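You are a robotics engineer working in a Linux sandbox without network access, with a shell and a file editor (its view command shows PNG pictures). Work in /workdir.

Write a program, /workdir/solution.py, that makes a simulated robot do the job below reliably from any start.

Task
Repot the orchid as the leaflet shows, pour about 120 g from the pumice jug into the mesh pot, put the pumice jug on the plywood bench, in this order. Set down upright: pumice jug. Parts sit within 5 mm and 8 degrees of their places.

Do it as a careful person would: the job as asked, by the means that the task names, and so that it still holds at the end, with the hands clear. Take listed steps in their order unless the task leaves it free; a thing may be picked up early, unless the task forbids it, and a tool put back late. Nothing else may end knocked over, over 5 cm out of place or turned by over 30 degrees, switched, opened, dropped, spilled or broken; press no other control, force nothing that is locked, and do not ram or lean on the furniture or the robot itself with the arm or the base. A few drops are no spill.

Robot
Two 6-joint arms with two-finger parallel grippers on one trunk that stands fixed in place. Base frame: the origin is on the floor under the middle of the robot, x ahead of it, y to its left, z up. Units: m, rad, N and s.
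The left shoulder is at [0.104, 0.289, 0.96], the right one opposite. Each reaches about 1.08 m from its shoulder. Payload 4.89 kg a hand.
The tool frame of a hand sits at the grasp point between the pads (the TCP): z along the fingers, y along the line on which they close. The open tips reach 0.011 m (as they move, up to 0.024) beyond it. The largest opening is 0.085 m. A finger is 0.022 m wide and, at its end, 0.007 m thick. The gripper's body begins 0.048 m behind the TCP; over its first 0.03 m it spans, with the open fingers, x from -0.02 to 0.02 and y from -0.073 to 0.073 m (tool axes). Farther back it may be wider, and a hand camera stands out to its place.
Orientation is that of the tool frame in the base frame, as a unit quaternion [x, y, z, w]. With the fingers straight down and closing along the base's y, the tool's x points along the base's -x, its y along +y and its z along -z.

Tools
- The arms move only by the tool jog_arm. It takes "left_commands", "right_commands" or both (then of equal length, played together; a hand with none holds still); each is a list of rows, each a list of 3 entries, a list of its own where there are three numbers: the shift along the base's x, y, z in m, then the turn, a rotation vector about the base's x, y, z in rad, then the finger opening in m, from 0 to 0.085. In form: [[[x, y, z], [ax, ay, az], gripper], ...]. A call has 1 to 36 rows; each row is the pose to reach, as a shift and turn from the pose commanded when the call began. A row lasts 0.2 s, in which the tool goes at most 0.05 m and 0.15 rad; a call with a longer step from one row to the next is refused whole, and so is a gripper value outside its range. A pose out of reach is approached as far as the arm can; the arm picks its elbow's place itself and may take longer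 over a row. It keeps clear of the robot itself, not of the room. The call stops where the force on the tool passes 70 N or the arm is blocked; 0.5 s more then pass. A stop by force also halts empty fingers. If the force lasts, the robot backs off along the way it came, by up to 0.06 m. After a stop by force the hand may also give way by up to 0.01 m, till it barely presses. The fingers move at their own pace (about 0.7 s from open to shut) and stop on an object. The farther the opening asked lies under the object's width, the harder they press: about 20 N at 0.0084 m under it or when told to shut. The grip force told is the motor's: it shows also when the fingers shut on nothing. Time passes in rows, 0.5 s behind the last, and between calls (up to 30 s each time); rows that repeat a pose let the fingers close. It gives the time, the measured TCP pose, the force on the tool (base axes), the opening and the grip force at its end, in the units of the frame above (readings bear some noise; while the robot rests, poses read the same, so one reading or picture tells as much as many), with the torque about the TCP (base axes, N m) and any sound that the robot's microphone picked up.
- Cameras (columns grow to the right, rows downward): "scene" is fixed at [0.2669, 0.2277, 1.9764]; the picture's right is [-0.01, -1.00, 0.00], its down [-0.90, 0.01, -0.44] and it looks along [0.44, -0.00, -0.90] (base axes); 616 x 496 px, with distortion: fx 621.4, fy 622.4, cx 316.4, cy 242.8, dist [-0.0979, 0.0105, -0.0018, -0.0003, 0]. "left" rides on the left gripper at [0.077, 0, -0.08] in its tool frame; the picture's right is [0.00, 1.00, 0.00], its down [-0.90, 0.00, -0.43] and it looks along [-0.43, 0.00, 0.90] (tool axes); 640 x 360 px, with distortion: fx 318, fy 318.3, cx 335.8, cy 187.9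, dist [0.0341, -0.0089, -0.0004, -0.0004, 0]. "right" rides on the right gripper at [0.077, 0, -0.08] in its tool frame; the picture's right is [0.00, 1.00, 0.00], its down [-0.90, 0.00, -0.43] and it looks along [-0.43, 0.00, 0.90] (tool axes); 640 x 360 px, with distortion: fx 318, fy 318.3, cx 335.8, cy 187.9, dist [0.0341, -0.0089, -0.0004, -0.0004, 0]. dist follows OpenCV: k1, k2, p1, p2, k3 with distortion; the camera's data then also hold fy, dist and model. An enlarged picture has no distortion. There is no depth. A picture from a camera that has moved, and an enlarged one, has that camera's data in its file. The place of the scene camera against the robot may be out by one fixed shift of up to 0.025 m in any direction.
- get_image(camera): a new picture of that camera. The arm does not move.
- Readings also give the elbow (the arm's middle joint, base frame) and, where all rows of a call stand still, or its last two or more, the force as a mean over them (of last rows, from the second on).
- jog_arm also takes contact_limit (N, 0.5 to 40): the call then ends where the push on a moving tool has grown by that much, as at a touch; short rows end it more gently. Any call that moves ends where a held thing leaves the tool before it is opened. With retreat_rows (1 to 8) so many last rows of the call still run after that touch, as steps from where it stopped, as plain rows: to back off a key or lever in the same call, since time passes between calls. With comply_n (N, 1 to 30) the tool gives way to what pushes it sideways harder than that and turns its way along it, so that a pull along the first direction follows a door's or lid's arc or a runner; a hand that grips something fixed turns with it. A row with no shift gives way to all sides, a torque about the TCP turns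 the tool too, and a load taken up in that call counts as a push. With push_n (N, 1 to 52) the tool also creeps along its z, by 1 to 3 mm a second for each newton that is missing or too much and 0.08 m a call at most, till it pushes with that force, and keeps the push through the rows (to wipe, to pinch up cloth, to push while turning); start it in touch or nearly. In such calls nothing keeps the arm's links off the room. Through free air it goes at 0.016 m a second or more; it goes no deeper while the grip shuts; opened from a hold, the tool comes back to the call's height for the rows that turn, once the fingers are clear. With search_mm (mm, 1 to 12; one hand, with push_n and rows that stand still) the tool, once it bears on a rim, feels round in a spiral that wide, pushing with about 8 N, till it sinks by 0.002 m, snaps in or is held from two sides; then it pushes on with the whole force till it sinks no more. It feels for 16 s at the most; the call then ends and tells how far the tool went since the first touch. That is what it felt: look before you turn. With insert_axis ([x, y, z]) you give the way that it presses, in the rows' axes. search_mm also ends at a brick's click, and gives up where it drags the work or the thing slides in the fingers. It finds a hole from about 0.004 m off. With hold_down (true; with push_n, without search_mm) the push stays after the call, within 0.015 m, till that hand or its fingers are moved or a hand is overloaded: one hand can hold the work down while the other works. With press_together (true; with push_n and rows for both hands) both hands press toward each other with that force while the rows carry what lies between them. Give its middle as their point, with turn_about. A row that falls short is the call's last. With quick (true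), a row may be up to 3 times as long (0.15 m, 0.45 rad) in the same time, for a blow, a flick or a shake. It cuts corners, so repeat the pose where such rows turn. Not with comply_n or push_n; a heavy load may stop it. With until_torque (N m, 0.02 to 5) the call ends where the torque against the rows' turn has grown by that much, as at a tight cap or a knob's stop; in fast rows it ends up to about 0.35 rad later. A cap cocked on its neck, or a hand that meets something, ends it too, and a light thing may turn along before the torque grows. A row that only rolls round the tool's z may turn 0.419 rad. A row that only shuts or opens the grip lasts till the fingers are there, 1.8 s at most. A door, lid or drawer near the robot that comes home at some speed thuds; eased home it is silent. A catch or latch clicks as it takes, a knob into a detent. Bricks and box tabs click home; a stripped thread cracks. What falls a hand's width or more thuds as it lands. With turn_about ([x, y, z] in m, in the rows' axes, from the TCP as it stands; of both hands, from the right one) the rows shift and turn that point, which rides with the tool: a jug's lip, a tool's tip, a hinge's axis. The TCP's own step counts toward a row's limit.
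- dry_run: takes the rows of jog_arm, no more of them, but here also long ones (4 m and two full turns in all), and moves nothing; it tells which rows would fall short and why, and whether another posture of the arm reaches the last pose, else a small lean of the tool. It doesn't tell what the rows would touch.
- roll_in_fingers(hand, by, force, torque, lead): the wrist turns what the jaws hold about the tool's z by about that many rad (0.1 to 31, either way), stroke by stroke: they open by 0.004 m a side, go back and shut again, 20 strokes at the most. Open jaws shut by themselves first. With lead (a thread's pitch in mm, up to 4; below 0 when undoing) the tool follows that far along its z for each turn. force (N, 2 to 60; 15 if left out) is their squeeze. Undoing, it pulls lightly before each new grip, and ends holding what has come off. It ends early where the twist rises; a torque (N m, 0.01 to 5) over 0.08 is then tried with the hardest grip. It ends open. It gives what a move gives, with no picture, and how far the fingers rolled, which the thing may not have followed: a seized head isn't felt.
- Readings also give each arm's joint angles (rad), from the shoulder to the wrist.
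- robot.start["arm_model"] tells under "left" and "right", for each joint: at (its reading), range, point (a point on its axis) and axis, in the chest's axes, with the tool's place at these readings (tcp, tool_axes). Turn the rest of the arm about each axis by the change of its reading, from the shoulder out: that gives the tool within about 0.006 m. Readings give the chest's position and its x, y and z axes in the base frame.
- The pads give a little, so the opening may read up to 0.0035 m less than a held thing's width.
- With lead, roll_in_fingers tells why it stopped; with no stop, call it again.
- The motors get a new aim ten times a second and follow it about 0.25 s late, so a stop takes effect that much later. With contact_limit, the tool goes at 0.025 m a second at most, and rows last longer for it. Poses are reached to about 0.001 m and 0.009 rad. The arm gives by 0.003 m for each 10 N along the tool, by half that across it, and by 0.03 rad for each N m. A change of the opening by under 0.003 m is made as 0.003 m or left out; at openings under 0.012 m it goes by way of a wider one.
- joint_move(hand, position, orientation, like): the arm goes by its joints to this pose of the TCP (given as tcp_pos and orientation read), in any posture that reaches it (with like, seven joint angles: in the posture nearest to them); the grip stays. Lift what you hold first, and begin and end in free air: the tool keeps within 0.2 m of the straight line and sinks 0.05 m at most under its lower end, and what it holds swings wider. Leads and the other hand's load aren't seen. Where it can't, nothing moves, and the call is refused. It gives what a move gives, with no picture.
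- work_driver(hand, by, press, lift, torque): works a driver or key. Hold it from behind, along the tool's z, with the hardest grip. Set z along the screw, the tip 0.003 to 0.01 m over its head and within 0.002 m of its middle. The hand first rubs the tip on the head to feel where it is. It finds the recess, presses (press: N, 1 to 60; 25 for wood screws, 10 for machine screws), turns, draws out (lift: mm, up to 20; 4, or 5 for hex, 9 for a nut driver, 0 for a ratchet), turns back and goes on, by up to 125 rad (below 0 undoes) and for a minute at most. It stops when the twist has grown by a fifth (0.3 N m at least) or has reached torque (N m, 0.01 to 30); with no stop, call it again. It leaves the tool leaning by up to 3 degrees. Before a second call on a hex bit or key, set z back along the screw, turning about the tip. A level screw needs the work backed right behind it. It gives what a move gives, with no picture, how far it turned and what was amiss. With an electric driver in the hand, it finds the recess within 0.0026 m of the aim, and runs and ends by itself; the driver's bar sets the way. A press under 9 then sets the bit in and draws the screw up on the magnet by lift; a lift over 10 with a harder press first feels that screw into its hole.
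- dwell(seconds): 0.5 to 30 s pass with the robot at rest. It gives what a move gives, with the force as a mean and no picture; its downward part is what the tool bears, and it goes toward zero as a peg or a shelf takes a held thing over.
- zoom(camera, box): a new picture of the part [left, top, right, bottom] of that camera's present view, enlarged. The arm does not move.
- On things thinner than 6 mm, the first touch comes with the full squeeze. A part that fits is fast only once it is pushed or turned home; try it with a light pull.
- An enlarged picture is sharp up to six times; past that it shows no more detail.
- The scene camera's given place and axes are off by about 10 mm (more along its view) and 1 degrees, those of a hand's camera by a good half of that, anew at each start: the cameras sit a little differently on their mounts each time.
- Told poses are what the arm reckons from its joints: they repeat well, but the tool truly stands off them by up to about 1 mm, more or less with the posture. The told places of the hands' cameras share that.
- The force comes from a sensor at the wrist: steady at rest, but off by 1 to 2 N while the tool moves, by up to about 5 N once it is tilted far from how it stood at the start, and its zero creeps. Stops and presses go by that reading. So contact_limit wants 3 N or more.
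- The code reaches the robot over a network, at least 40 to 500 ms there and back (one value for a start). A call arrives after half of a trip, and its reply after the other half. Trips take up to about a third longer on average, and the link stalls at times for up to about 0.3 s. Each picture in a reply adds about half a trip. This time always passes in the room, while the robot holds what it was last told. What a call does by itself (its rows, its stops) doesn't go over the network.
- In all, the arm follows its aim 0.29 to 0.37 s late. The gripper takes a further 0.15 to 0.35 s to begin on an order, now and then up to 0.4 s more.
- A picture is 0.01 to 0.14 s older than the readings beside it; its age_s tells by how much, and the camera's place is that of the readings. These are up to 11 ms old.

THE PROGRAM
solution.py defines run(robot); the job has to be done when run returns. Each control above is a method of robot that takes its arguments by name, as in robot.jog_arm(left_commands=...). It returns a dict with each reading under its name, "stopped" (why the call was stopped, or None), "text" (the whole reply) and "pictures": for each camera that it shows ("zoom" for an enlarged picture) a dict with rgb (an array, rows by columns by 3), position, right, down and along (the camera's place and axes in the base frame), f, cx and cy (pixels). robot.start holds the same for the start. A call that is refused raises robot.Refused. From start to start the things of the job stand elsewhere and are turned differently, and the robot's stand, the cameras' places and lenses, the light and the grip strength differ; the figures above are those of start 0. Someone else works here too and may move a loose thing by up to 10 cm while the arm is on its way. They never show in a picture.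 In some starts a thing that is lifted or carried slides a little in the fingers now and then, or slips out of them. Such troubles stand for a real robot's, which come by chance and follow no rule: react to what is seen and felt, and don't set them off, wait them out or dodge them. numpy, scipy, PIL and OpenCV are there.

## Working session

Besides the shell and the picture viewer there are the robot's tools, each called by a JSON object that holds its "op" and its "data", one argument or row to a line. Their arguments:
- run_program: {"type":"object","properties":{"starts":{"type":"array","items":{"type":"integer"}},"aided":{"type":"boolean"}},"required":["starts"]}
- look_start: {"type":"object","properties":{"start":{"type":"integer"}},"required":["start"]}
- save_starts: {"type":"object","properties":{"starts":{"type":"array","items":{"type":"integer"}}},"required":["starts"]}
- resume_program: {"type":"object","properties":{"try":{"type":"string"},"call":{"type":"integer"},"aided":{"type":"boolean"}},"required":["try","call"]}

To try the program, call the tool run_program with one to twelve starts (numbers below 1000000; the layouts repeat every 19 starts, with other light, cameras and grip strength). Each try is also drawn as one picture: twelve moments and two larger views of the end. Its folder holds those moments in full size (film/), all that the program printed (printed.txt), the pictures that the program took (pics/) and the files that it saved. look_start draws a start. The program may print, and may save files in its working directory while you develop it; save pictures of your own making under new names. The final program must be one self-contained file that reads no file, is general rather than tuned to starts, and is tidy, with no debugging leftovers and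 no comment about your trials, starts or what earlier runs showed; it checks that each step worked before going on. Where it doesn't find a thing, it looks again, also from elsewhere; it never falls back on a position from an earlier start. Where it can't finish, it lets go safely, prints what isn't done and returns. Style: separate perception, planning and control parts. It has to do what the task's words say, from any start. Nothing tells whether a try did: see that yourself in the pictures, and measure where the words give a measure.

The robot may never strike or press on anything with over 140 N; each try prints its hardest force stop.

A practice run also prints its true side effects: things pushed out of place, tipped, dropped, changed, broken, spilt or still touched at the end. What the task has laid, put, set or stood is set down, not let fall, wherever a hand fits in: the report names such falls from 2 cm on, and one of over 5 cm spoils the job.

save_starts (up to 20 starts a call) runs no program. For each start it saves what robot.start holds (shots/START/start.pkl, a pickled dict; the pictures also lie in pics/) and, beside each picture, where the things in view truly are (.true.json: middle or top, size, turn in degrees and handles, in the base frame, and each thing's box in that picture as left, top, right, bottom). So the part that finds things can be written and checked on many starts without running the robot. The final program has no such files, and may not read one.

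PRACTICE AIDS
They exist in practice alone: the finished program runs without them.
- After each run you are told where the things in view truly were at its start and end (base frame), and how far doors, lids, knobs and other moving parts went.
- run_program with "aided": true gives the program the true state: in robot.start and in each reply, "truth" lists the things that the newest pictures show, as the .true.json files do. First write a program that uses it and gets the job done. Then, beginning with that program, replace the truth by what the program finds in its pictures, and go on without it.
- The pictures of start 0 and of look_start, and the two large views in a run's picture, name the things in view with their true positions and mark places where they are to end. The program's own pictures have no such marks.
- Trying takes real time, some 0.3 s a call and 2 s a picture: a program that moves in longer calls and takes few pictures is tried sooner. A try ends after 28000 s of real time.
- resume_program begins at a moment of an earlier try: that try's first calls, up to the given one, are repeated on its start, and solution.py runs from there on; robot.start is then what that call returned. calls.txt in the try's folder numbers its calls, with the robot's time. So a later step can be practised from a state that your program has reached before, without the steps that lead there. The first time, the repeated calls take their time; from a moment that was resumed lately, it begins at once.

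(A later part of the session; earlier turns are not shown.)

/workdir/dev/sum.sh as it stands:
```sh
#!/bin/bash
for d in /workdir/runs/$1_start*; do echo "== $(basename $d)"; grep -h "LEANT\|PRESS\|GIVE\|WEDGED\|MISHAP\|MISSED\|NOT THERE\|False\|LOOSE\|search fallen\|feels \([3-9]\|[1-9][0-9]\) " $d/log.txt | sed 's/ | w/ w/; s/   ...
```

```bash
cd /workdir; cat src/c_perception.py
```

```text
# ======================================================================================
# Perception
# ======================================================================================

@dataclass(frozen=True)
class Looks:
    marks: tuple                  # rows of a colour, whether it shows there (1 or -1), and points
    sides: tuple = ()             # further marks, which move when the thing is turned
    edges: np.ndarray = None      # sharp edges, as dashes
    shaft: tuple = ()             # a round body: radius and height at its lower and upper end
    wobble: float = 0.0           # how far it may lean where it stands
    hidden: float = -1.0          # height up to which it stands in a hole
    enough: float = 0.55          # support with which it counts as seen
    lettered: tuple = ()          # heights between which a rod bears print, which tells its top


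def slot_edges(across, along):
    corners = np.array([(across, along, 0), (-across, along, 0), (-across, -along, 0), (across, -along, 0)])
    return chain(*apply(TAG_SLOT @ at(MESH_HEIGHT * Z), corners[[0, 1, 2, 3, 0]]))


def disc(radius, height):
    return np.vstack([circle(radius, height, 10), circle(radius / 2, height, 5)])


def leaf_margins():
    """Both margins of the orchid's outer leaves, each given by its tip and three bends a side in mm."""
    leaves = np.array([
        ((-94, 23, 254), (-56, 23, 228), (-36, 19, 194), (-24, 11, 147), (-69, 7, 241), (-45, 0, 206), (-22, 0, 135)),
        ((-73, -5, 187), (-50, 5, 174), (-38, 5, 160), (-32, 5, 140), (-59, -10, 179), (-44, -11, 163), (-29, -10, 129)),
        ((81, 7, 235), (59, 12, 209), (45, 14, 188), (29, 11, 146), (53, 3, 226), (33, -1, 197), (21, 0, 147)),
        ((73, -6, 186), (58, 2, 177), (44, 6, 162), (32, 7, 133), (51, -10, 177), (43, -7, 163), (34, -4, 134))])
    curve = np.vander(np.linspace(0.1, 3, 14), 4) @ inv(np.vander(range(4)))
    return curve @ leaves[:, [[0, 1, 2, 3], [0, 4, 5, 6]]] / 1000


LOOKS = {
    COVER: Looks((("blue", 1, disc(0.064, 0.115)), ("blue", -1, circle(0.086, 0.115, 12))),
                 edges=ring(COVER_RIM, COVER_HEIGHT, 80)),
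    RISER: Looks(
        (("grey", 1, np.vstack([circle(0.045, 0.02, 18), circle(0.003, 0.02, 6)])),
         ("wood", 1, np.vstack([circle(0.06, 0.02, 12), circle(0.03, 0.02, 13)]))),
        edges=np.vstack([ring(0.047, 0.02, 36), ring(0.043, 0.02, 36), ring(0.047, 0, 24)] + [
            apply(turn(Z, spoke), chain((0.012, y, 0.02), (0.04, y, 0.02), step=0.007))
            for spoke in range(0, 360, 60) for y in (0.0015, -0.0015)])),
    MESH: Looks(
        (("dark", 1, disc(0.052, 0.105)), ("dark", -1, circle(0.078, 0.105, 14)),
         ("blue", -1, disc(0.05, 0.105))),
        edges=np.vstack([ring(MESH_RIM, 0.105, 44), ring(0.0604, 0.105, 28),
                         slot_edges(0.0045, 0.0135), slot_edges(0.0025, 0.011)]
                        + [ring(radius, 0.105, 12, spot(CANE_TUBE)) for radius in (0.0073, 0.0048)]
                        + [ring(radius, 0.105, 12, spot(GAUGE_TUBE)) for radius in (0.0098, 0.0075)])),
    CONE: Looks((("green", 1, np.vstack([disc(0.02, 0.004), line(0.01 * Z, 0.046 * Z, 0.007)])),
                 ("green", -1, circle(0.031, 0, 14))),
                edges=np.vstack([ring(0.024, 0.0035, 40), ring(0.005, 0.048, 16)])),
    ORCHID: Looks((("green", 1, line(0.085 * Z, 0.2 * Z, 0.01)),),
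                  (("green", 1, leaf_margins().mean(1)[:, 2::2].reshape(-1, 3)),),
                  np.vstack([dashes(margin) for leaf in leaf_margins() for margin in leaf]), wobble=2),
    CANE: Looks((("green", 1, line(0.04 * Z, 0.197 * Z, 0.008)),
                 ("green", -1, np.vstack([circle(0.018, z, 6) for z in (0.06, 0.12, 0.18)]))),
                edges=np.vstack([ring(0.0035, z, 10) for z in (0, 0.2)]), shaft=((0.0035, 0), (0.0035, 0.2)),
                wobble=2, hidden=0.035, enough=0.72),
    GAUGE: Looks(tuple((colour, -1, line(0.035 * Z, 0.075 * Z, 0.004)) for colour in ("wood", "yellow")),
                 edges=np.vstack([ring(0.006, z, 10) for z in (0, 0.066, 0.075, 0.084)]),
                 shaft=((0.006, 0), (0.006, 0.085)), wobble=1.5, hidden=0.03, enough=0.65),
    TAG: Looks((("yellow", 1, line(0.04 * Z, 0.087 * Z, 0.004)),),
               (("yellow", 1, np.vstack([line((0, y, 0.04), (0, y, 0.087), 0.008) for y in (-0.007, 0.007)])),),
               chain((0, -0.009, 0), (0, -0.009, 0.09), (0, 0.009, 0.09), (0, 0.009, 0), (0, -0.009, 0),
                     step=0.003), wobble=1.5, hidden=0.032, enough=0.68),
    JUG: Looks(
        (("grey", 1, np.vstack([disc(0.03, 0.03), disc(0.03, 0.06)])),
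         ("grey", -1, np.vstack([circle(0.06, 0, 14), circle(0.055, 0.125, 14)]))),
        (("grey", 1, line((0.05, 0, 0.103), (0.072, 0, 0.098), 0.004)),
         ("grey", -1, np.array([(0.07, -0.02, 0.1), (0.07, 0.02, 0.1), (0.088, -0.012, 0.1), (0.088, 0.012, 0.1)]))),
        np.vstack([ring(JUG_RIM, JUG_HEIGHT, 40), ring(0.04, JUG_HEIGHT, 40), ring(0.039, 0, 24)] + [
            chain((0.047, y, 0.103), (0.066, y, 0.102), (0.073, y, 0.097), step=0.004)
            for y in (-0.0055, 0.0055)]), ((0.039, 0.002), (0.0425, 0.12))),
}


def rod_marks(colour, radius, low, high):
    """The colour along a rod, and none of it round the rod or beyond its ends."""
    beside = [circle(radius + 0.012, z, 4) for z in np.linspace(low, high, 4)]
    return ((colour, 1, line(low * Z, high * Z, (high - low) / 14)),
            (colour, -1, np.vstack(beside + [np.outer((low - 0.012, high + 0.012) * 2, Z)])))


# Things that have fallen over: the tilt at which they come to rest, and their looks then.
FALLEN = {
    MESH: (82, Looks(
        (("dark", 1, np.vstack([circle(0.03, z, 5) for z in (0.01, 0.04, 0.07, 0.095)])),
         ("dark", -1, np.vstack([circle(0.1, 0.09, 8), circle(0.085, 0.02, 8), disc(0.02, -0.045)]))),
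        edges=np.vstack([LOOKS[MESH].edges, ring(0.047, 0, 24)]), shaft=((0.047, 0), (0.0625, 0.098)), enough=0.4)),
    CONE: (110, Looks(
        (("green", 1, np.vstack([disc(0.018, 0.002), line(0.01 * Z, 0.044 * Z, 0.005)])),
         ("green", -1, np.vstack([circle(0.036, 0, 8), circle(0.028, 0.045, 8), disc(0.004, 0.062)]))),
        edges=np.vstack([ring(0.024, 0, 24), ring(0.024, 0.004, 24), ring(0.005, 0.048, 10)]),
        shaft=((0.0115, 0.015), (0.0115, 0.035)), enough=0.5)),
    ORCHID: (90, Looks(
        (("rough", 1, np.vstack([circle(0.022, z, 6) for z in (0.014, 0.04, 0.066)])),
         ("rough", -1, np.vstack([circle(0.045, 0.02, 6), circle(0.045, 0.055, 6), circle(0.012, -0.016, 5)])),
         ("green", 1, np.vstack([line((x, 0, 0.088), (x, 0, 0.15), 0.013) for x in (-0.02, 0, 0.02)])),
         ("green", -1, np.vstack([circle(0.012, 0.055, 6), circle(0.044, 0.098, 6)]))),
        edges=np.vstack([LOOKS[ORCHID].edges] + [apply(turn(Z, side), chain(
            (0.024, 0, 0.08), (0.029, 0, 0.09), (0.03, 0, 0.1), (0.028, 0, 0.113), (0.023, 0, 0.123), step=0.002))
            for side in (0, 180)]), shaft=((0.028, 0.015), (0.028, 0.07)), enough=0.3)),
    CANE: (90, replace(LOOKS[CANE], marks=rod_marks("green", 0.0035, 0.004, 0.196), hidden=-1, enough=0.6)),
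    GAUGE: (90, replace(LOOKS[GAUGE], marks=rod_marks("grey", 0.006, 0.004, 0.085), hidden=-1,
                        enough=0.55, lettered=(0.064, 0.084))),
    TAG: (90, replace(LOOKS[TAG], marks=rod_marks("yellow", 0.009, 0.004, 0.086), hidden=-1,
                      lettered=(0.06, 0.08))),
}
JUG_TOP = Looks((), edges=np.vstack([ring(radius, JUG_HEIGHT, 60) for radius in (JUG_RIM, 0.04)]))
JUG_SIDE = Looks((), shaft=LOOKS[JUG].shaft, edges=np.vstack([
    ring(JUG_RIM, JUG_HEIGHT, 30), ring(0.039, 0, 20),
    chain((0.045, 0, 0.032), (0.062, 0, 0.0385), (0.0675, 0, 0.045), (0.0685, 0, 0.075)),
    chain((0.045, 0, 0.02), (0.068, 0, 0.029), (0.0775, 0, 0.038), (0.0795, 0, 0.05), (0.0795, 0, 0.075))]))


def finger_corners(tool, opening):
    """The corners of four convex pieces that cover the fingers."""
    pad = ((-0.001, 0.001), (0.008, 0.001), (0.015, -0.02), (0.015, -0.04), (-0.001, -0.04))
    link = ((-0.001, -0.036), (0.022, -0.034), (0.036, -0.05), (0.036, -0.06), (-0.01, -0.06))
    return [apply(tool, np.array([(x, side * (opening / 2 + y), finger_tip(opening) + z)
                                  for x in (-width, width) for y, z in piece]))
            for side in (1, -1) for piece, width in ((pad, 0.012), (link, 0.018))]


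def plays(spread=0.0, rise=0.0, tilt=0.0, yaw=0.0):
    """How far a pose may be off: its shift and turn along and about the three axes."""
    return np.array([spread, spread, rise, *np.radians([tilt, tilt, yaw])])


class Camera:
    """What is learnt about a camera: the error of its mount, and the colour that wood has in it."""

    def __init__(self):
        self.mount, self.wood = np.eye(4), np.log([190.0, 162.0, 125.0])


class View:
    """A picture, with the corners of the fingers that may show in it."""

    def __init__(self, picture, camera, fingers=()):
        self.camera, self.fingers, self.maps = camera, fingers, {}
        self.light = np.log(np.float32(picture["rgb"]) + 8)
        self.size = np.array(self.light.shape[1::-1])
        self.told = rigid(picture["position"], Rotation.from_matrix(
            np.column_stack([picture[axis] for axis in ("right", "down", "along")])).as_rotvec())
        self.focal = np.array([picture["f"], picture.get("fy", picture["f"])])
        self.centre = np.array([picture["cx"], picture["cy"]])
        self.lens = picture.get("dist", np.zeros(5))

    @property
    def pose(self):
        return self.told @ self.camera.mount

    def project(self, points):
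        inverse = inv(self.pose)
        local = inverse[:3, :3] @ points.reshape(-1, 3).T + inverse[:3, 3:]
        x, y = np.clip(local[:2] / np.maximum(local[2], 1e-3), -1.5, 1.5)
        k1, k2, p1, p2, _ = self.lens
        r2 = x * x + y * y
        gain = 1 + r2 * (k1 + r2 * k2) + 2 * (p1 * y + p2 * x)
        pixels = np.array([x * gain + p2 * r2, y * gain + p1 * r2]) * self.focal[:, None] + self.centre[:, None]
        return pixels.T.reshape(*points.shape[:-1], 2)

    def scale(self, points):
        """Pixels to the metre at the points."""
        return self.focal[0] / np.maximum(apply(inv(self.pose), points)[..., 2], 0.02)

    def box(self, points):
        """The part of the picture that takes in the points."""
        pixels = self.project(points)
        half = self.size * np.clip(((np.ptp(pixels, axis=0) + 36) / self.size).max(), 1 / 5, 1) / 2
        middle = np.clip((pixels.min(0) + pixels.max(0)) / 2, half, self.size - half)
        return np.r_[middle - half, middle + half].astype(int).tolist()

    @cached_property
    def clear(self):
        """One where the picture shows something other than the fingers."""
        mask = np.pad(np.ones(self.size[::-1] - 6, np.float32), 3)
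        for corners in self.fingers:
            cv2.fillConvexPoly(mask, cv2.convexHull(np.int32(self.project(corners))), 0)
        return mask

    @cached_property
    def tones(self):
        """The picture with the colour given back that its bright parts have lost."""
        smooth = cv2.GaussianBlur(self.light, (0, 0), 0.7)
        grey = smooth.mean(-1, keepdims=True)
        return np.float32(grey + (smooth - grey) / np.interp(np.exp(grey), (150, 210, 245), (1, 0.8, 0.48)))

    @cached_property
    def glaring(self):
        """Where the picture has the cream colour of wood that is too bright for the camera."""
        red, green, blue = cv2.split(np.exp(cv2.GaussianBlur(self.light, (0, 0), 0.7)))
        return (red > 255) & (green - blue > 34) & (blue > 165)

    @cached_property
    def roughness(self):
        """How much the brightness varies over a few pixels."""
        light = cv2.GaussianBlur(self.light.mean(-1), (0, 0), 0.7)
        return cv2.GaussianBlur(abs(light - cv2.GaussianBlur(light, (0, 0), 2.5)), (0, 0), 2)

    def colour(self, name, blur):
        """From 1 where the picture has that colour to -1 where it has not."""
        if (name, blur) not in self.maps:
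            red, green, blue = cv2.split((self.tones - np.float32(self.camera.wood)) * ~self.glaring[..., None])
            warm, verdant, bright = red - blue, green - red, (red + green + blue) / 3
            margins = {"wood": (warm + 0.16, 0.4 - warm, 0.13 - verdant, verdant + 0.15, bright + 1.2),
                       "grey": (-0.15 - warm, warm + 0.45, 0.2 - verdant, (bright + 0.9) / 4),
                       "dark": ((-0.5 - bright) / 4,),
                       "blue": (-0.6 - warm, blue - green - 0.3),
                       "green": (verdant - 0.19, green - blue + 0.08),
                       "rough": (2 * (self.roughness - 0.045),),
                       "yellow": (green - blue - 0.45, 0.12 - verdant, verdant + 0.2)}[name]
            shown = np.clip(np.min(margins, 0) / 0.04, -1, 1) * self.clear
            self.maps[name, blur] = cv2.GaussianBlur(shown, (0, 0), blur)
        return self.maps[name, blur]

    def grain(self, blur):
        """The direction across edges as a complex number of twice its angle, near 1 for clear ones."""
        if blur not in self.maps:
            smooth = cv2.GaussianBlur(self.light, (0, 0), max(0.7, blur / 2))
            slope = cv2.Sobel(smooth, cv2.CV_32F, 1, 0) + 1j * cv2.Sobel(smooth, cv2.CV_32F, 0, 1)
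            grain = (slope ** 2).sum(-1)
            grain *= self.clear / (np.sqrt(abs(grain)) + 1e-6) / (np.sqrt(abs(grain)) + 0.4 / blur ** 0.5)
            self.maps[blur] = cv2.GaussianBlur(grain.real, (0, 0), blur) + 1j * cv2.GaussianBlur(grain.imag, (0, 0), blur)
        return self.maps[blur]

    def trace(self, strokes, reach):
        """Where the picture's edges pass the strokes: pixels, their normals, and which were found."""
        start, end = np.moveaxis(self.project(strokes), 1, 0)
        along = (end - start) / np.maximum(norm(end - start, axis=1, keepdims=True), 1e-9)
        across = along[:, ::-1] * [1, -1]
        reach = max(1.5, reach * np.median(self.scale(strokes[:, 0])))
        ways = np.arange(-reach - 1, reach + 1.1, 0.5)
        pixels = (start + ways[:, None, None] * across) + np.arange(-2, 3)[:, None, None, None] * along
        smooth = cv2.GaussianBlur(self.light, (0, 0), 0.7)
        profile = np.mean([cv2.remap(smooth, np.float32(band), None, cv2.INTER_CUBIC) for band in pixels], 0)
        step = norm(profile[2:] - profile[:-2], axis=-1)
        peak, each = step[1:-1].argmax(0) + 1, np.arange(len(strokes))
        before, top, after = step[peak - 1, each], step[peak, each], step[peak + 1, each]
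        way = ways[peak + 1] + 0.25 * (before - after) / np.minimum(before - 2 * top + after, -1e-6)
        found = (top > np.maximum(np.maximum(before, after), 0.03)) & (pick(self.clear, start) > 0.5)
        return start + way[:, None] * across, across, found


def pick(image, pixels):
    """The image's values at the pixels, and zero outside it."""
    return map_coordinates(image, [pixels[..., 1], pixels[..., 0]], order=1)


def outline(looks, poses, view):
    """The edges that a thing at each of the poses shows to a view, as strokes in the base frame."""
    shapes = [(poses, looks.edges)]
    if looks.shaft:
        low, high = (radius * X + height * Z for radius, height in looks.shaft)
        x, y, _ = spot(inv(poses) @ view.pose).T
        for side in (1, -1):
            flank = np.arctan2(y, x) + side * np.arccos(np.minimum(1, low[0] / np.hypot(x, y)))
            shapes.append((poses @ rigids(np.outer(flank, np.r_[0, 0, 0, Z])), chain(low, high, step=norm(high - low) / 20)))
    points = [apply(frames, strokes[strokes[:, 0, 2] > looks.hidden].reshape(-1, 3)) for frames, strokes in shapes]
    return np.hstack(points).reshape(len(poses), -1, 2, 3)


def blur_for(view, pose, width):
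    """A width at the thing in pixels, in steps of half an octave so that the maps can be kept."""
    return float(2 ** (np.round(2 * np.log2(max(0.7, width * view.scale(spot(pose))))) / 2))


def colour_score(looks, views, poses, width):
    """How well the colours agree with a thing at each pose, from -1 to 1; the worst mark counts most."""
    scores = []
    for name, sign, points in looks.marks + looks.sides:
        agreed, shown = 0, 0.5
        for view in views:
            pixels = view.project(apply(poses, points))
            agreed += sign * pick(view.colour(name, blur_for(view, poses[len(poses) // 2], width)), pixels).mean(-1)
            shown += pick(view.clear, pixels).mean(-1)
        scores.append(agreed / shown)
    return (np.min(scores, 0) + np.mean(scores, 0)) / 2 if scores else np.zeros(len(poses))


def edge_score(looks, views, poses, width):
    """How well the pictures' edges agree with a thing at each pose, from -1 to 1."""
    scores = []
    for view in views:
        start, end = np.moveaxis(view.project(outline(looks, poses, view)), 2, 0)
        along = (end - start) @ [1, 1j] + 1e-9
        grain = pick(view.grain(blur_for(view, poses[0], width)), start)
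        scores.append(-(grain * (along.conj() / abs(along)) ** 2).real.mean(-1))
    return np.mean(scores, 0)


def match(looks, views, poses, width):
    return colour_score(looks, views, poses, width) / 4 + edge_score(looks, views, poses, width)


def misses(view, strokes, traced):
    """How far the strokes lie from the edges that were traced for them, in units of the noise."""
    pixels, across, found = traced
    noise = np.maximum(0.4, 0.0004 * view.scale(strokes[:, 0]))
    return (np.sum((view.project(strokes[:, 0]) - pixels) * across, 1) / noise)[found]


def fit(looks, views, guess, play, pivot=np.eye(4)):
    """A thing's pose near the guess, and the share of its features that the views bear out.

    The play counts in the frame of the pivot, which is given in the frame of the thing."""
    random = np.random.default_rng(0)
    posed = lambda changes: guess @ pivot @ rigids(changes * play) @ inv(pivot)
    best = np.zeros((1, 6))
    for shrink, width in ((1, 0.002), (0.5, 0.002), (0.3, 0.0014), (0.15, 0.001), (0.08, 0.0007), (0.04, 0.0007)):
        tries = np.vstack([best, random.choice(best, 500) + shrink * random.normal(size=(500, 6))])
        scores = match(looks, views, posed(tries), width) - 0.002 * np.sum(tries ** 2, 1)
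        best = tries[np.argsort(-scores)[:20]]
    change = best[0]
    strokes = lambda change: [outline(looks, posed(change[None]), view)[0] for view in views]
    errors = lambda change: np.concatenate(list(map(misses, views, strokes(change), traces)))

    def costs(change):
        error = errors(change)
        return np.r_[np.sign(error) * np.sqrt(np.log1p(error ** 2) * 30 / max(len(error), 1)), change]

    for reach in (0.0012, 0.0008):
        traces = [view.trace(shape, reach) for view, shape in zip(views, strokes(change))]
        change = least_squares(costs, change, xtol=1e-3, ftol=1e-3).x
    shown = sum(pick(view.clear, view.project(shape[:, 0])).sum() for view, shape in zip(views, strokes(change)))
    return posed(change[None])[0], np.sum(abs(errors(change)) < 1.5) / max(shown, 20)


def in_batches(score, looks, views, poses, width=0.003):
    """Scores of many poses, worked out a few at a time to save memory."""
    batches = np.array_split(poses, 1 + len(poses) // 500)
    return np.concatenate([score(looks, views, batch, width) for batch in batches])


def turned(poses, angles):
    return (poses[..., None, :, :] @ np.array([turn(Z, angle) for angle in angles])).reshape(-1, 4, 4)


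def around(middle, radius, step=0.006):
    """A level grid of places to search."""
    ways = np.arange(-radius, radius + 0.001, min(step, radius / 4))
    return np.array([middle + (x, y, 0) for x in ways for y in ways])


def find(looks, period, views, places):
    """The likeliest pose of a thing that stands upright near one of the places, and its support."""
    poses = rigids(np.c_[places, 0 * places])
    for score, count in ((colour_score, 1200), (match, 120)):
        if len(poses) > count:
            poses = poses[np.argsort(-in_batches(score, replace(looks, sides=()), views, poses))[:count]]
    poses = turned(poses, range(0, period, 15))
    scores, found = in_batches(match, looks, views, poses), []
    for _ in range(4 if len(places) > 1000 else 2):
        pose = poses[scores.argmax()]
        scores[(norm(spot(poses) - spot(pose), axis=1) < 0.02) & (poses[:, :3, 0] @ pose[:3, 0] > 0)] = -1
        for spread in (0.005, 0.003):
            turns = turned(at([*spot(pose)[:2], places[0, 2]]), range(0, period, 2))
            pose, support = fit(looks, views, turns[match(looks, views, turns, 0.0014).argmax()],
                                plays(spread, 0.001, looks.wobble, 3))
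        found.append((match(looks, views, pose[None], 0.001)[0], pose, support))
    for view in views:
        view.maps.clear()
    return max(found, key=lambda row: row[0])[1:]


def find_fallen(part, views, places):
    """The likeliest pose of a thing that lies or leans with its middle over one of the places, and its support."""
    (rest, looks), random = FALLEN[part], np.random.default_rng(0)
    middle = part.height / 2 * Z
    corners = part.surface[ConvexHull(part.surface).vertices]

    def posed(rows):
        """Poses from rows of x and y, the height of the lowest point, and three Euler angles."""
        poses = rigids(np.c_[rows[:, :3], Rotation.from_euler("ZYZ", rows[:, 3:], degrees=True).as_rotvec()])
        poses = poses @ at(-middle)
        poses[:, 2, 3] = np.maximum(rows[:, 2], places[0, 2]) - (poses[:, 2, :3] @ corners.T).min(1)
        return poses

    count = np.clip(8 * len(places), 4000, 80000)
    rows = np.c_[random.choice(places, count), random.uniform(0, 360, (count, 3))]
    rows[:, 4] = rest
    rows[::3, 4] = random.uniform(0, 130, len(rows[::3]))
    rows[::6, 2] += random.uniform(0, 0.04, len(rows[::6]))
    scores = np.concatenate([in_batches(colour_score, looks, views, posed(some), 0.005)
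                             for some in np.array_split(rows, 20)])
    steps = np.array([0.008, 0.008, 0.004, 10, 6, 30])
    for score, keep, width, shrink in ((colour_score, 300, 0.004, 1), (match, 100, 0.003, 0.5),
                                       (match, 30, 0.002, 0.3), (match, 10, 0.001, 0.15)):
        rows = rows[np.argsort(-scores)[:keep]]
        for _ in range(5):
            tries = rows + shrink * steps * random.normal(size=(2000 // keep, keep, 6))
            tries[0] = rows
            scores = in_batches(score, looks, views, posed(tries.reshape(-1, 6)), width).reshape(-1, keep)
            rows, scores = tries[scores.argmax(0), range(keep)], scores.max(0)
    pose = posed(rows)[scores.argmax()]
    if looks.lettered:
        letters = line(*np.outer(looks.lettered, Z), 0.002)
        pose = max(pose, end_for_end(part, pose), key=lambda pose: sum(
            pick(view.roughness, view.project(apply(pose, letters))).mean() for view in views))
    for view in views:
        view.maps.clear()
    return fit(looks, views, pose, plays(0.002, 0.002, 2, 5), at(middle))


def bare(looks, **changes):
    """The looks of a thing away from the bench, where only its edges can be relied on."""
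    return replace(looks, marks=(), sides=(), **changes)


def held_pose(part, view, tool, held):
    """Where a thing sits in the tool frame: the pads let it slide and swing, but only along them."""
    up = held[:3, 2] * [1, 0, 1]
    pads = rigid(0.015 * Z, np.arctan2(up[0], up[2]) * Y)
    play = np.r_[0.0015, 0.0007, 0.004, np.radians([1, 2.5, 1])]
    pose, support = fit(bare(LOOKS[part], hidden=-1), [view], tool @ held, play, inv(held) @ pads)
    return inv(tool) @ pose, support


def hanging_pose(view, tool, held):
    """Where the jug hangs in the tool frame, from a view of its side; its handle lies between the pads."""
    pose, support = fit(JUG_SIDE, [view], tool @ held, np.r_[0.005, 0.005, 0.005, np.radians([0, 7, 0])],
                        at(HANDLE_CORNER))
    seen, eye = inv(tool) @ pose, apply(inv(tool), spot(view.pose))
    sight = eye - apply(seen, JUG_HEIGHT / 2 * Z)
    return at(-sight * seen[1, 3] / sight[1]) @ seen, support


def calibrate(camera, sightings, places, doubt=0.02):
    """Corrects the camera's mount from views of things with a rim, and gives their better places.

    The doubt is how far the places given may be out."""
    parts = list(dict.fromkeys(part for part, _ in sightings))
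    tops = {part: part.height * Z for part in parts}
    leeway = np.r_[np.full(6, 0.02), np.full(3 * len(parts), doubt)]
    for spread in (0.009, 0.004, 0.002):
        seen = []
        for part, view in sightings:
            pose, support = fit(LOOKS[part], [view], places[part], plays(spread, spread, yaw=3))
            if support > 0.45:
                seen.append((parts.index(part), view.told, apply(inv(view.pose) @ pose, tops[part])))

        def errors(values):
            mount, middles = rigid(values[:3], values[3:6]), values[6:].reshape(-1, 3)
            pairs = [(apply(inv(told @ mount), middles[k]), local) for k, told, local in seen]
            return np.r_[np.ravel([(*(a[:2] / a[2] - b[:2] / b[2]) / 0.001, (a[2] / b[2] - 1) / 0.01)
                                   for a, b in pairs]), (values - start) / leeway]

        start = np.r_[np.zeros(6), np.ravel([apply(places[part], tops[part]) for part in parts])]
        values = least_squares(errors, start, loss="soft_l1", x_scale=0.001).x
        camera.mount = rigid(values[:3], values[3:6])
        places = {part: at(middle - tops[part], yaw_of(places[part]))
                  for part, middle in zip(parts, values[6:].reshape(-1, 3))}
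    if len(seen) < 2:
        raise Failed("the cover pot's rim is not to be seen")
    return places


def survey_bench(views, height, places):
    """The bench's front edge, left edge and top, and points on whatever else may stand on it.

    Space is free where any view sees wood through it, but what bears something up is a wooden rack."""
    xs, ys, zs = np.arange(0.3, 1.3, 0.012), np.arange(-0.5, 0.8, 0.012), height + np.arange(0, 0.26, 0.012)
    cells = np.stack(np.meshgrid(xs, ys, zs, indexing="ij"), -1)
    wood, explained = np.zeros((2, *cells.shape[:3]), bool)
    other = np.zeros(wood.shape)
    for view in views:
        pixels, eye = view.project(cells), spot(view.pose)
        depth = np.zeros(view.size[::-1], np.float32)
        for part, pose in places.items():
            points = apply(pose, part.surface)
            shape = cv2.fillConvexPoly(0 * depth, cv2.convexHull(np.int32(view.project(points))),
                                       norm(points - eye, axis=1).max() + 0.01)
            depth = np.maximum(depth, cv2.dilate(shape, np.ones((9, 9))))
        shown = pick(view.colour("wood", 1.0), pixels)
        wood |= shown > 0.3
        other += shown < -0.3
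        explained |= pick(depth, pixels) > norm(cells - eye, axis=-1)
    top = cv2.morphologyEx(np.uint8(wood[..., 0]), cv2.MORPH_OPEN, np.ones((3, 3))) > 0
    front = np.percentile(xs[top.argmax(0)][top.any(0)], 30)
    left = np.percentile(ys[::-1][top[:, ::-1].argmax(1)][top.any(1)], 70)
    unknown = ~wood & ~explained
    on_racks = unknown & (other >= 3) & (zs < height + 0.07)
    racks = np.logical_or.accumulate(on_racks[..., ::-1], axis=2)[..., ::-1]
    solid = np.logical_and.accumulate(unknown | racks, axis=2)
    solid &= (cells > (front + 0.04, -np.inf, height)).all(-1) & (cells[..., 1] < left - 0.03)
    return np.array([front, left, height]), cells[solid]


def balance(camera, views):
    """Learns the colour that wood has in the camera, from views of the bench."""
    for _ in range(3):
        samples = [view.tones[(view.colour("wood", 1.0) > 0.5) & ~view.glaring] for view in views]
        camera.wood = np.median(np.vstack(samples), 0)
        for view in views:
            view.maps.clear()


def pumice_level(views, jugs):
    """The mean height of the pumice in the jug, from views into it while it leans different ways.

    The views may be out by some centimetres, so each is set right by the jug's rim.
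    It is None if they do not agree, as when the jug has moved in the fingers between them."""
    shifts = np.array([at(place) for place in around(np.zeros(3), 0.024, 0.002)])
    shift = shifts[sum(edge_score(JUG_TOP, [view], shifts @ jug, 0.002) for view, jug in zip(views, jugs)).argmax()]
    across = np.arange(-0.033, 0.0331, 0.0006)
    heights = np.arange(0.005, JUG_HEIGHT, 0.001)
    cells = np.stack(np.meshgrid(across, across, heights), -1)
    layers = []
    for view, jug in zip(views, jugs):
        pose, support = fit(JUG_TOP, [view], shift @ jug, plays(0.002, 0.015))
        if support < 0.4:
            raise Failed("the jug's rim is not to be seen")
        light = view.light.mean(-1)
        layers.append(pick(cv2.GaussianBlur(light, (0, 0), 0.8) - cv2.GaussianBlur(light, (0, 0), 6),
                           view.project(apply(pose, cells))))
    pooled = lambda values: cv2.GaussianBlur(values, (0, 0), 4)
    mismatch = pooled(np.var(layers, 0)) / (pooled(np.mean(np.square(layers), 0)) + 1e-4)
    inside = norm(cells[:, :, 0, :2], axis=-1) < 0.03
    found = np.sort(heights[mismatch.argmin(-1)][inside])
    return found[len(found) // 10:-len(found) // 10].mean() if np.median(mismatch.min(-1)[inside]) < 0.22 else None
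```

```bash
cd /workdir; for d in runs/05[89]_* runs/06[0-5]_*; do [ -f $d/log.txt ] && { printf "%s " $(basename $d); grep -h "TIP\|POURED" $d/log.txt | awk '{ if ($2=="TIP") printf "T%s%s-%s ", $3,$4,$5$6; else printf "%s(%s) ", $3,$5}'; echo; }; done; ls runs | tail -60 | tr '\n' ' '
```

```text
058_start209 0.0(70.2) T9[87.-93.] 75.5(39.6) T5[93.-93.] 100.9(29.3) T2[93.9-93.9] 105.2(27.6) T2[94.-94.] 119.7(21.7) 
058_start212 0.0(66.3) T9[87.9-93.] 74.7(36.1) T5[93.6-93.6] 87.4(30.9) T3[94.1-94.1] 107.4(22.8) T2[94.9-94.9] 118.1(18.5) 
058_start213 0.0(82.1) T9[87.-93.] 117.2(34.6) 
058_start215 0.0(80.2) T9[87.-93.] 79.4(48.0) T4[92.3-93.] 112.8(34.5) T1[93.-93.] 120.4(31.4) 
058_start216 
058_start218 0.0(78.7) T9[87.-93.] 105.1(36.1) T2[93.-93.] 113.2(32.8) T1[93.-93.] 111.4(33.6) T1[93.-93.] 118.0(30.9) 
059_start176 0.0(66.8) T9[87.8-93.] 68.7(39.0) T5[93.3-93.3] 95.5(28.1) T3[94.3-94.3] 98.9(26.7) T2[94.5-94.5] 106.3(23.8) T2[94.8-94.8] 119.6(18.4) 
059_start207 
059_start216 0.0(81.4) T9[87.-93.] 98.1(41.7) T2[93.-93.] 115.0(34.8) T1[93.-93.] 114.6(35.0) T1[93.-93.] 119.8(32.9) 
059_start219 0.0(82.3) T9[87.-93.] 120.2(33.7) 
059_start220 0.0(66.8) T9[87.8-93.] 90.2(30.3) T3[94.1-94.1] 99.2(26.6) T2[94.5-94.5] 114.8(20.3) T1[95.1-95.1] 117.7(19.1) 
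059_start224 0.0(75.0) T9[87.-93.] 85.9(40.3) T4[93.-93.] 110.7(30.2) T1[93.3-93.3] 106.3(32.0) T2[93.1-93.1] 117.6(27.4) 
060_start207 0.0(82.8) T9[87.-93.] 112.5(37.3) T1[93.-93.] 115.7(36.0) 
060_start230 
060_start231 0.0(70.4) T9[87.-93.] 89.5(34.2) T3[93.4-93.4] 107.6(26.8) T2[94.1-94.1] 115.9(23.5) 
060_start232 0.0(69.8) T9[87.-93.] 80.8(37.1) T4[93.2-93.2] 100.6(29.1) T2[93.9-93.9] 112.0(24.5) T1[94.4-94.4] 115.3(23.2) 
060_start233 0.0(79.2) T9[87.-93.] 96.7(40.0) T3[93.-93.] 117.5(31.6) 
060_start234 0.0(69.3) T9[87.2-93.] 87.2(34.0) T3[93.5-93.5] T3[93.5-93.5] 98.3(29.5) T2[94.-94.] 109.9(24.8) T1[94.4-94.4] 107.5(25.8) T2[94.3-94.3] 121.9(19.9) 
061_start230 0.0(66.2) T9[87.9-93.] 84.6(32.0) T4[94.-94.] 109.0(22.1) T1[95.-95.] 111.7(21.0) T1[95.1-95.1] 123.5(16.3) 
061_start235 0.0(67.7) T9[87.5-93.] 71.8(38.7) T5[93.2-93.2] 102.5(26.2) T2[94.4-94.4] 116.1(20.7) 
061_start236 0.0(76.3) T9[87.-93.] 92.2(38.9) T3[93.-93.] 102.1(34.9) T2[93.-93.] 100.4(35.6) T2[93.-93.] 72.8(46.8) T5[92.6-93.] 129.9(23.7) 
061_start237 
061_start238 0.0(79.1) T9[87.-93.] 103.3(37.2) T2[93.-93.] 108.9(35.0) T1[93.-93.] 107.8(35.4) T2[93.-93.] 124.9(28.5) 
061_start239 0.0(78.4) T9[87.-93.] 103.9(36.3) T2[93.-93.] 112.9(32.7) T1[93.-93.] 120.3(29.7) 
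062_start240 0.0(75.9) T9[87.-93.] 100.2(35.3) T2[93.-93.] 99.5(35.6) T2[93.-93.] 110.0(31.3) T1[93.1-93.1] 113.6(29.9) T1[93.3-93.3] 119.1(27.7) 
062_start241 0.0(69.2) T9[87.2-93.] 87.3(33.9) T3[93.5-93.5] 97.4(29.8) T3[93.9-93.9] 113.0(23.5) T1[94.5-94.5] 118.8(21.1) 
062_start242 0.0(67.0) T9[87.7-93.] 82.0(33.8) T4[93.8-93.8] 96.2(28.0) T3[94.3-94.3] 115.1(20.4) 
062_start243 0.0(81.9) T9[87.-93.] 98.6(42.0) T2[93.-93.] 105.8(39.1) T2[93.-93.] 114.3(35.7) T1[93.-93.] 111.0(37.0) T1[93.-93.] 121.3(32.8) 
062_start244 
062_start245 0.0(67.9) T9[87.5-93.] 83.8(34.0) T4[93.6-93.6] 107.5(24.4) T2[94.6-94.6] 108.9(23.8) T1[94.6-94.6] 113.5(21.9) T1[94.8-94.8] 117.4(20.4) 
065_start236 0.0(77.5) T9[87.-93.] 95.0(39.1) T3[93.-93.] 96.4(38.5) T3[93.-93.] 115.9(30.6) 
065_start237 0.0(70.1) T9[87.-93.] 92.9(32.5) T3[93.6-93.6] T3[93.6-93.6] 112.1(24.7) T1[94.3-94.3] 113.6(24.1) T1[94.4-94.4] 124.0(20.0) 
065_start240 0.0(76.9) T9[87.-93.] 106.3(33.8) T2[93.-93.] 109.2(32.7) T1[93.-93.] 112.6(31.3) T1[93.-93.] 116.9(29.6) 
065_start244 0.0(83.4) T9[87.-93.] 128.9(31.3) 
065_start246 0.0(66.0) T9[88.-93.] 84.4(31.8) T4[94.1-94.1] 102.0(24.7) T2[94.7-94.7] 117.4(18.5) 
065_start247 0.0(72.4) T9[87.-93.] 86.5(37.4) T3[93.-93.] 102.4(30.9) T2[93.5-93.5] 110.6(27.6) T1[93.8-93.8] 116.5(25.2) 
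054_start7 054_start9 055_start1 055_start3 055_start5 055_start8 056_start1 056_start12 056_start14 056_start3 056_start5 056_start8 057_start0 057_start4 057_start6 057_start7 058_start209 058_start212 058_start213 058_start215 058_start216 058_start218 059_start176 059_start207 059_start216 059_start219 059_start220 059_start224 060_start207 060_start230 060_start231 060_start232 060_start233 060_start234 061_start230 061_start235 061_start236 061_start237 061_start238 061_start239 062_start240 062_start241 062_start242 062_start243 062_start244 062_start245 063_start240 064_start0 065_start236 065_start237 065_start240 065_start244 065_start246 065_start247 066_start237 067_start237 068_start237 069_start240 070_start240 071_start240 
```

{"op": "run_program", "data": {
  "starts": [256,254,255,249,252,257]
}}

```text
start 256: the program ran to its end; ended at 1032 s after 328 calls; force stops 0; side effects: none; picture: runs/072_start256/film.png
truly, at the start (base frame, m): pot riser middle [0.504, 0.096, 0.75], turned -126.0 degrees; mesh pot middle [0.7, -0.133, 0.793], turned 71.0 degrees; air cone middle [0.461, 0.234, 0.764], turned 88.0 degrees; potbound orchid middle [0.724, 0.372, 0.869], turned -97.0 degrees; green cane middle [0.538, 0.349, 0.846], turned -90.0 degrees; water level gauge middle [0.535, 0.301, 0.791], turned -90.0 degrees; yellow name tag middle [0.536, 0.251, 0.791], turned -90.0 degrees; pumice jug middle [0.511, -0.156, 0.803], turned 167.0 degrees; plywood bench top [0.76, -0.179, 0.74], turned -90.0 degrees; green riser middle [0.55, -0.306, 0.807], turned -90.0 degrees; red riser middle [0.55, -0.254, 0.784], turned -90.0 degrees; blue riser middle [0.55, -0.358, 0.799], turned -90.0 degrees; outgrown clear pot middle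 [0.724, 0.368, 0.776], turned -97.0 degrees; yellow mist nozzle middle [0.68, -0.244, 0.755], turned -90.0 degrees; yellow riser middle [0.55, -0.41, 0.792], turned -90.0 degrees; glazed cover pot middle [0.68, 0.161, 0.798], turned -90.0 degrees
truly, at the end (base frame, m): mesh pot middle [0.681, 0.163, 0.821], turned -89.0 degrees; potbound orchid middle [0.685, 0.166, 0.902], turned -90.0 degrees; green cane middle [0.728, 0.164, 0.932], turned -81.0 degrees; water level gauge middle [0.661, 0.122, 0.877], turned -88.0 degrees; yellow name tag middle [0.657, 0.203, 0.887], turned -151.0 degrees; pumice jug middle [0.496, -0.116, 0.803], turned 129.0 degrees; plywood bench top [0.76, -0.179, 0.74], turned -90.0 degrees; blue riser middle [0.55, -0.358, 0.799], turned -90.0 degrees; yellow riser middle [0.55, -0.41, 0.792], turned -90.0 degrees; green riser middle [0.55, -0.306, 0.807], turned -90.0 degrees; red riser middle [0.55, -0.254, 0.784], turned -90.0 degrees; glazed cover pot middle [0.68, 0.161, 0.798], turned -90.0 degrees
Done; about 122 g were poured.

start 254: the program ran to its end; ended at 954 s after 286 calls; force stops 0; side effects: none; picture: runs/072_start254/film.png
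truly, at the start (base frame, m): pot riser middle [0.528, 0.074, 0.75], turned -95.0 degrees; mesh pot middle [0.685, -0.109, 0.793], turned -75.0 degrees; air cone middle [0.626, 0.027, 0.764], turned -89.0 degrees; potbound orchid middle [0.733, 0.372, 0.869], turned -122.0 degrees; green cane middle [0.538, 0.349, 0.846], turned -90.0 degrees; water level gauge middle [0.535, 0.301, 0.791], turned -90.0 degrees; yellow name tag middle [0.536, 0.251, 0.791], turned -90.0 degrees; pumice jug middle [0.454, -0.132, 0.803], turned -119.0 degrees; plywood bench top [0.76, -0.179, 0.74], turned -90.0 degrees; green riser middle [0.55, -0.306, 0.807], turned -90.0 degrees; red riser middle [0.55, -0.254, 0.784], turned -90.0 degrees; outgrown clear pot middle [0.731, 0.368, 0.776], turned -122.0 degrees; blue riser middle [0.55, -0.358, 0.799], turned -90.0 degrees; yellow mist nozzle middle [0.68, -0.244, 0.755], turned -90.0 degrees; yellow riser middle [0.55, -0.41, 0.792], turned -90.0 degrees; green mist nozzle middle [0.68, -0.299, 0.755], turned -90.0 degrees
truly, at the end (base frame, m): mesh pot middle [0.679, 0.161, 0.821], turned -90.0 degrees; potbound orchid middle [0.681, 0.167, 0.902], turned -92.0 degrees; green cane middle [0.728, 0.161, 0.932], turned -97.0 degrees; water level gauge middle [0.657, 0.121, 0.877], turned -91.0 degrees; yellow name tag middle [0.657, 0.203, 0.887], turned -152.0 degrees; pumice jug middle [0.499, -0.118, 0.803], turned 128.0 degrees; plywood bench top [0.76, -0.179, 0.74], turned -90.0 degrees; blue riser middle [0.55, -0.358, 0.799], turned -90.0 degrees; yellow riser middle [0.55, -0.41, 0.792], turned -90.0 degrees; green riser middle [0.55, -0.306, 0.807], turned -90.0 degrees; pressure gauge middle [0.55, -0.462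, 0.771], turned -90.0 degrees; red riser middle [0.55, -0.254, 0.784], turned -90.0 degrees
Done; about 120 g were poured.

start 255: the program ran to its end; ended at 896 s after 287 calls; force stops 0; side effects: none; picture: runs/072_start255/film.png
truly, at the start (base frame, m): pot riser middle [0.501, 0.01, 0.75], turned -35.0 degrees; mesh pot middle [0.708, -0.065, 0.793], turned 175.0 degrees; air cone middle [0.483, 0.226, 0.764], turned -15.0 degrees; potbound orchid middle [0.763, 0.454, 0.869], turned -80.0 degrees; green cane middle [0.538, 0.399, 0.846], turned -90.0 degrees; water level gauge middle [0.535, 0.351, 0.791], turned -90.0 degrees; yellow name tag middle [0.536, 0.301, 0.791], turned -90.0 degrees; pumice jug middle [0.694, 0.069, 0.803], turned -1.0 degrees; plywood bench top [0.76, -0.129, 0.74], turned -90.0 degrees; green riser middle [0.55, -0.256, 0.807], turned -90.0 degrees; red riser middle [0.55, -0.204, 0.784], turned -90.0 degrees; blue riser middle [0.55, -0.308, 0.799], turned -90.0 degrees; yellow riser middle [0.55, -0.36, 0.792], turned -90.0 degrees; yellow mist nozzle middle [0.68, -0.194, 0.755], turned -90.0 degrees; glazed cover pot middle [0.68, 0.211, 0.798], turned -90.0 degrees; green mist nozzle middle [0.68, -0.249, 0.755], turned -90.0 degrees
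truly, at the end (base frame, m): mesh pot middle [0.68, 0.21, 0.821], turned -89.0 degrees; potbound orchid middle [0.683, 0.215, 0.902], turned -89.0 degrees; green cane middle [0.73, 0.211, 0.932], turned -82.0 degrees; water level gauge middle [0.659, 0.17, 0.877], turned -89.0 degrees; yellow name tag middle [0.657, 0.254, 0.887], turned -151.0 degrees; pumice jug middle [0.493, -0.089, 0.803], turned 130.0 degrees; plywood bench top [0.76, -0.129, 0.74], turned -90.0 degrees; blue riser middle [0.55, -0.308, 0.799], turned -90.0 degrees; green riser middle [0.55, -0.256, 0.807], turned -90.0 degrees; glazed cover pot middle [0.68, 0.211, 0.798], turned -90.0 degrees
Done; about 116 g were poured.

start 249: the program ran to its end; ended at 933 s after 300 calls; force stops 0; side effects: none; picture: runs/072_start249/film.png
truly, at the start (base frame, m): pot riser middle [0.613, 0.027, 0.75], turned -88.0 degrees; mesh pot middle [0.849, -0.107, 0.793], turned -166.0 degrees; air cone middle [0.916, 0.288, 0.764], turned 63.0 degrees; potbound orchid middle [0.735, 0.388, 0.869], turned -103.0 degrees; green cane middle [0.638, 0.348, 0.846], turned -90.0 degrees; water level gauge middle [0.635, 0.301, 0.791], turned -90.0 degrees; yellow name tag middle [0.636, 0.251, 0.791], turned -90.0 degrees; pumice jug middle [0.636, -0.101, 0.803], turned 180.0 degrees; plywood bench top [0.86, -0.179, 0.74], turned -90.0 degrees
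truly, at the end (base frame, m): mesh pot middle [0.779, 0.16, 0.821], turned -92.0 degrees; potbound orchid middle [0.781, 0.164, 0.902], turned -92.0 degrees; green cane middle [0.829, 0.157, 0.932], turned -98.0 degrees; water level gauge middle [0.757, 0.12, 0.877], turned -92.0 degrees; yellow name tag middle [0.759, 0.204, 0.887], turned -153.0 degrees; pumice jug middle [0.614, -0.095, 0.803], turned 158.0 degrees; plywood bench top [0.86, -0.179, 0.74], turned -90.0 degrees; green riser middle [0.65, -0.306, 0.807], turned -90.0 degrees; red riser middle [0.65, -0.254, 0.784], turned -90.0 degrees
Done; about 117 g were poured.

start 252: the program ran to its end; ended at 870 s after 256 calls; force stops 0; side effects: none; picture: runs/072_start252/film.png
truly, at the start (base frame, m): pot riser middle [0.55, -0.034, 0.75], turned 100.0 degrees; mesh pot middle [0.784, -0.007, 0.793], turned -177.0 degrees; air cone middle [0.647, 0.148, 0.764], turned -56.0 degrees; potbound orchid middle [0.736, 0.34, 0.869], turned -72.0 degrees; green cane middle [0.638, 0.349, 0.846], turned -90.0 degrees; water level gauge middle [0.635, 0.301, 0.791], turned -90.0 degrees; yellow name tag middle [0.636, 0.251, 0.791], turned -90.0 degrees; pumice jug middle [0.735, -0.147, 0.803], turned 6.0 degrees; plywood bench top [0.86, -0.179, 0.74], turned -90.0 degrees; green riser middle [0.65, -0.306, 0.807], turned -90.0 degrees; red riser middle [0.65, -0.254, 0.784], turned -90.0 degrees; blue riser middle [0.65, -0.358, 0.799], turned -90.0 degrees
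truly, at the end (base frame, m): mesh pot middle [0.781, 0.159, 0.821], turned -91.0 degrees; potbound orchid middle [0.783, 0.163, 0.902], turned -91.0 degrees; green cane middle [0.83, 0.157, 0.932], turned -95.0 degrees; water level gauge middle [0.759, 0.119, 0.877], turned -91.0 degrees; yellow name tag middle [0.76, 0.201, 0.887], turned -153.0 degrees; pumice jug middle [0.615, -0.094, 0.803], turned 155.0 degrees; plywood bench top [0.86, -0.179, 0.74], turned -90.0 degrees; blue riser middle [0.65, -0.358, 0.799], turned -90.0 degrees; yellow riser middle [0.65, -0.41, 0.792], turned -90.0 degrees; green riser middle [0.65, -0.306, 0.807], turned -90.0 degrees; pressure gauge middle [0.65, -0.462, 0.771], turned -90.0 degrees; red riser middle [0.65, -0.254, 0.784], turned -90.0 degrees
Done; about 116 g were poured.

start 257: the program ran to its end; ended at 1090 s after 356 calls; force stops 0; side effects: none; picture: runs/072_start257/film.png
truly, at the start (base frame, m): pot riser middle [0.616, 0.078, 0.75], turned -89.0 degrees; mesh pot middle [0.823, 0.034, 0.793], turned 90.0 degrees; air cone middle [0.548, 0.403, 0.764], turned -74.0 degrees; potbound orchid middle [0.716, 0.42, 0.869], turned -73.0 degrees; green cane middle [0.638, 0.399, 0.846], turned -90.0 degrees; water level gauge middle [0.635, 0.351, 0.791], turned -90.0 degrees; yellow name tag middle [0.636, 0.301, 0.791], turned -90.0 degrees; pumice jug middle [0.627, -0.059, 0.803], turned 73.0 degrees; plywood bench top [0.86, -0.129, 0.74], turned -90.0 degrees; green riser middle [0.65, -0.256, 0.807], turned -90.0 degrees; red riser middle [0.65, -0.204, 0.784], turned -90.0 degrees; blue riser middle [0.65, -0.308, 0.799], turned -90.0 degrees; yellow riser middle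 [0.65, -0.36, 0.792], turned -90.0 degrees; yellow mist nozzle middle [0.78, -0.194, 0.755], turned -90.0 degrees
truly, at the end (base frame, m): mesh pot middle [0.781, 0.212, 0.821], turned -91.0 degrees; potbound orchid middle [0.783, 0.218, 0.902], turned -92.0 degrees; green cane middle [0.831, 0.212, 0.932], turned -72.0 degrees; water level gauge middle [0.759, 0.172, 0.877], turned -80.0 degrees; yellow name tag middle [0.761, 0.254, 0.887], turned -153.0 degrees; pumice jug middle [0.592, -0.096, 0.803], turned 136.0 degrees; plywood bench top [0.86, -0.129, 0.74], turned -90.0 degrees; yellow riser middle [0.65, -0.36, 0.792], turned -90.0 degrees; blue riser middle [0.65, -0.308, 0.799], turned -90.0 degrees; pressure gauge middle [0.65, -0.412, 0.771], turned -90.0 degrees; green riser middle [0.65, -0.256, 0.807], turned -90.0 degrees; nozzle strainer middle [0.65, -0.489, 0.759], turned -90.0 degrees
While pouring the pumice: the arm did not get through (stopped in row 6 (left hand): the held thing left the tool; the commanded pose is now the measured one).
Done; about 116 g were poured.
```

```bash
cd /workdir; dev/sum.sh 072; grep -h "LEANT\|PRESS" runs/072*/log.txt | cut -c1-300 | head; tail -32 runs/072_start257/log.txt | cut -c1-200
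```

```text
== 072_start249
0.0 T9 88.6 T3 100.5 T2 102.7 T2 116.8 
== 072_start252
0.0 T9 108.8 T1 116.1 
== 072_start254
 275 NOT THERE air cone [621.2 24.2 739.9] yaw 9.7 tilt 0.0 0.04
 285 MISSED air cone [626.0 27.5 739.9] yaw 9.7 tilt 0.0 su 0.09 0.06 0.05
0.0 T9 104.3 T2 107.1 T2 119.8 
== 072_start255
 626 jug slid [-8.5 5.9] swing -0.7 su 0.61 tilt 0.4 LOOSE
 857 jug slid [-7.9 6.5] swing 1.1 su 0.62 tilt 0.9 LOOSE
0.0 T9 108.0 T1 116.3 
== 072_start256
0.0 T9 78.2 T4 101.3 T2 106.1 T2 113.4 T1 121.8 
== 072_start257
 365 look orchid [786.7 209.8 773.0] yaw -93.1 tilt 0.3 su 0.82 0.82 0.82 0.63 SEAT [0.9 3.5 0.8] -2.7 0.73 False
 535 look mesh pot [783.3 210.0 767.2] yaw -1.8 tilt 0.1 su 0.73 0.73 0.74 SEAT [ 2.9 -1. -1. ] -1.8 0.93 False
 586 GIVE 0.004 name tag
 661 MISHAP the arm did not get through (stopped in row 6 (left hand): the held thing left the tool; the commanded pose is no
 677 MISSED pumice jug [622.5 -76.8 739.3] yaw 72.0 tilt 0.0 su 0.17 0.51 0.38
 682 MISSED pumice jug [622.5 -76.8 739.3] yaw 72.0 tilt 0.0 su 0.16 0.33 0.19
 958 jug slid [9.5 5. ] swing 4.7 su 0.67 tilt 0.5 LOOSE
0.0 T9 97.4 T3 112.1 T1 116.4 
  604   took name tag w 0.002 F 26.4 tool [636.1 279.9 881.3] yaw -92.1 tilt 145.2
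  617   lowered name tag feels 2 [-0.1 -0.1  0.8] tilt 0
  631 look name tag [760.6 255.1 842.4] yaw 116.6 tilt 0.6 su 0.97 0.95 0.95 0.63 SEAT [ 0.6 -0.5 -0.1] -0.0 0.18 True
  637 look pumice jug [622.5 -76.8 739.3] yaw 72.0 tilt 0.0 su 0.84
  659   took pumice jug w 0.005 F 30.8 tool [604.5 -40.6 886.6] yaw 27.3 tilt 179.2
  661 MISHAP the arm did not get through (stopped in row 6 (left hand): the held thing left the tool; the commanded pose is now the measured one) | w 0.0 [593.0 -53.7 918.8] yaw 40.5 tilt 178.9 stoppe
  677 MISSED pumice jug [622.5 -76.8 739.3] yaw 72.0 tilt 0.0 su 0.17 0.51 0.38
  682 MISSED pumice jug [622.5 -76.8 739.3] yaw 72.0 tilt 0.0 su 0.16 0.33 0.19
  718 search pumice jug [590.5 -23.1 739.9] yaw 73.4 tilt 0.0 su 0.48
  733 look pumice jug [590.0 -22.9 739.2] yaw 73.1 tilt 0.0 su 0.85
  756   took pumice jug w 0.005 F 30.5 tool [571.5 13.6 886.7] yaw 28.4 tilt 179.3
  766   lowered pumice jug feels 2 [-0.1  0.  -0.6] tilt 0
  778 look pumice jug [604.9 -110.6 739.4] yaw 136.0 tilt 0.0 su 0.82
  796   took pumice jug w 0.0109 F 32.4 tool [557.0 -64.3 865.7] yaw 134.0 tilt 95.4
  798    jug slid [ 0.5 -1.4] swing 0.0 su 0.51 tilt 0.5 
  808 POURED 0.0 level 78.1
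  882 TIP 9 [87. 93.]
  896    jug slid [2.9 3. ] swing 2.4 su 0.53 tilt 4.6 
  906 POURED 97.4 level 38.6
  921    jug slid [6.5 3.7] swing 4.8 su 0.76 tilt 67.4 
  945 TIP 3 [93. 93.]
  958    jug slid [9.5 5. ] swing 4.7 su 0.67 tilt 0.5 LOOSE
  968 POURED 112.1 level 32.7
  982   lowered pumice jug feels 2 [-0.1  0.3  0.9] tilt 1
  995 look pumice jug [604.5 -109.4 739.2] yaw 135.9 tilt 0.0 su 0.84
 1012   took pumice jug w 0.0109 F 32.9 tool [557.4 -63.1 865.4] yaw 135.3 tilt 95.7
 1022    jug slid [-3.2 -1.2] swing -0.4 su 0.72 tilt 65.1 
 1034 TIP 1 [93. 93.]
 1048    jug slid [-0.   1.2] swing -5.1 su 0.49 tilt 4.2 
 1058 POURED 116.4 level 30.9
 1072   lowered pumice jug feels 2 [0.3 0.2 2. ] tilt 0
 1085 look pumice jug [606.2 -109.5 739.3] yaw 136.0 tilt 0.0 su 0.80
```

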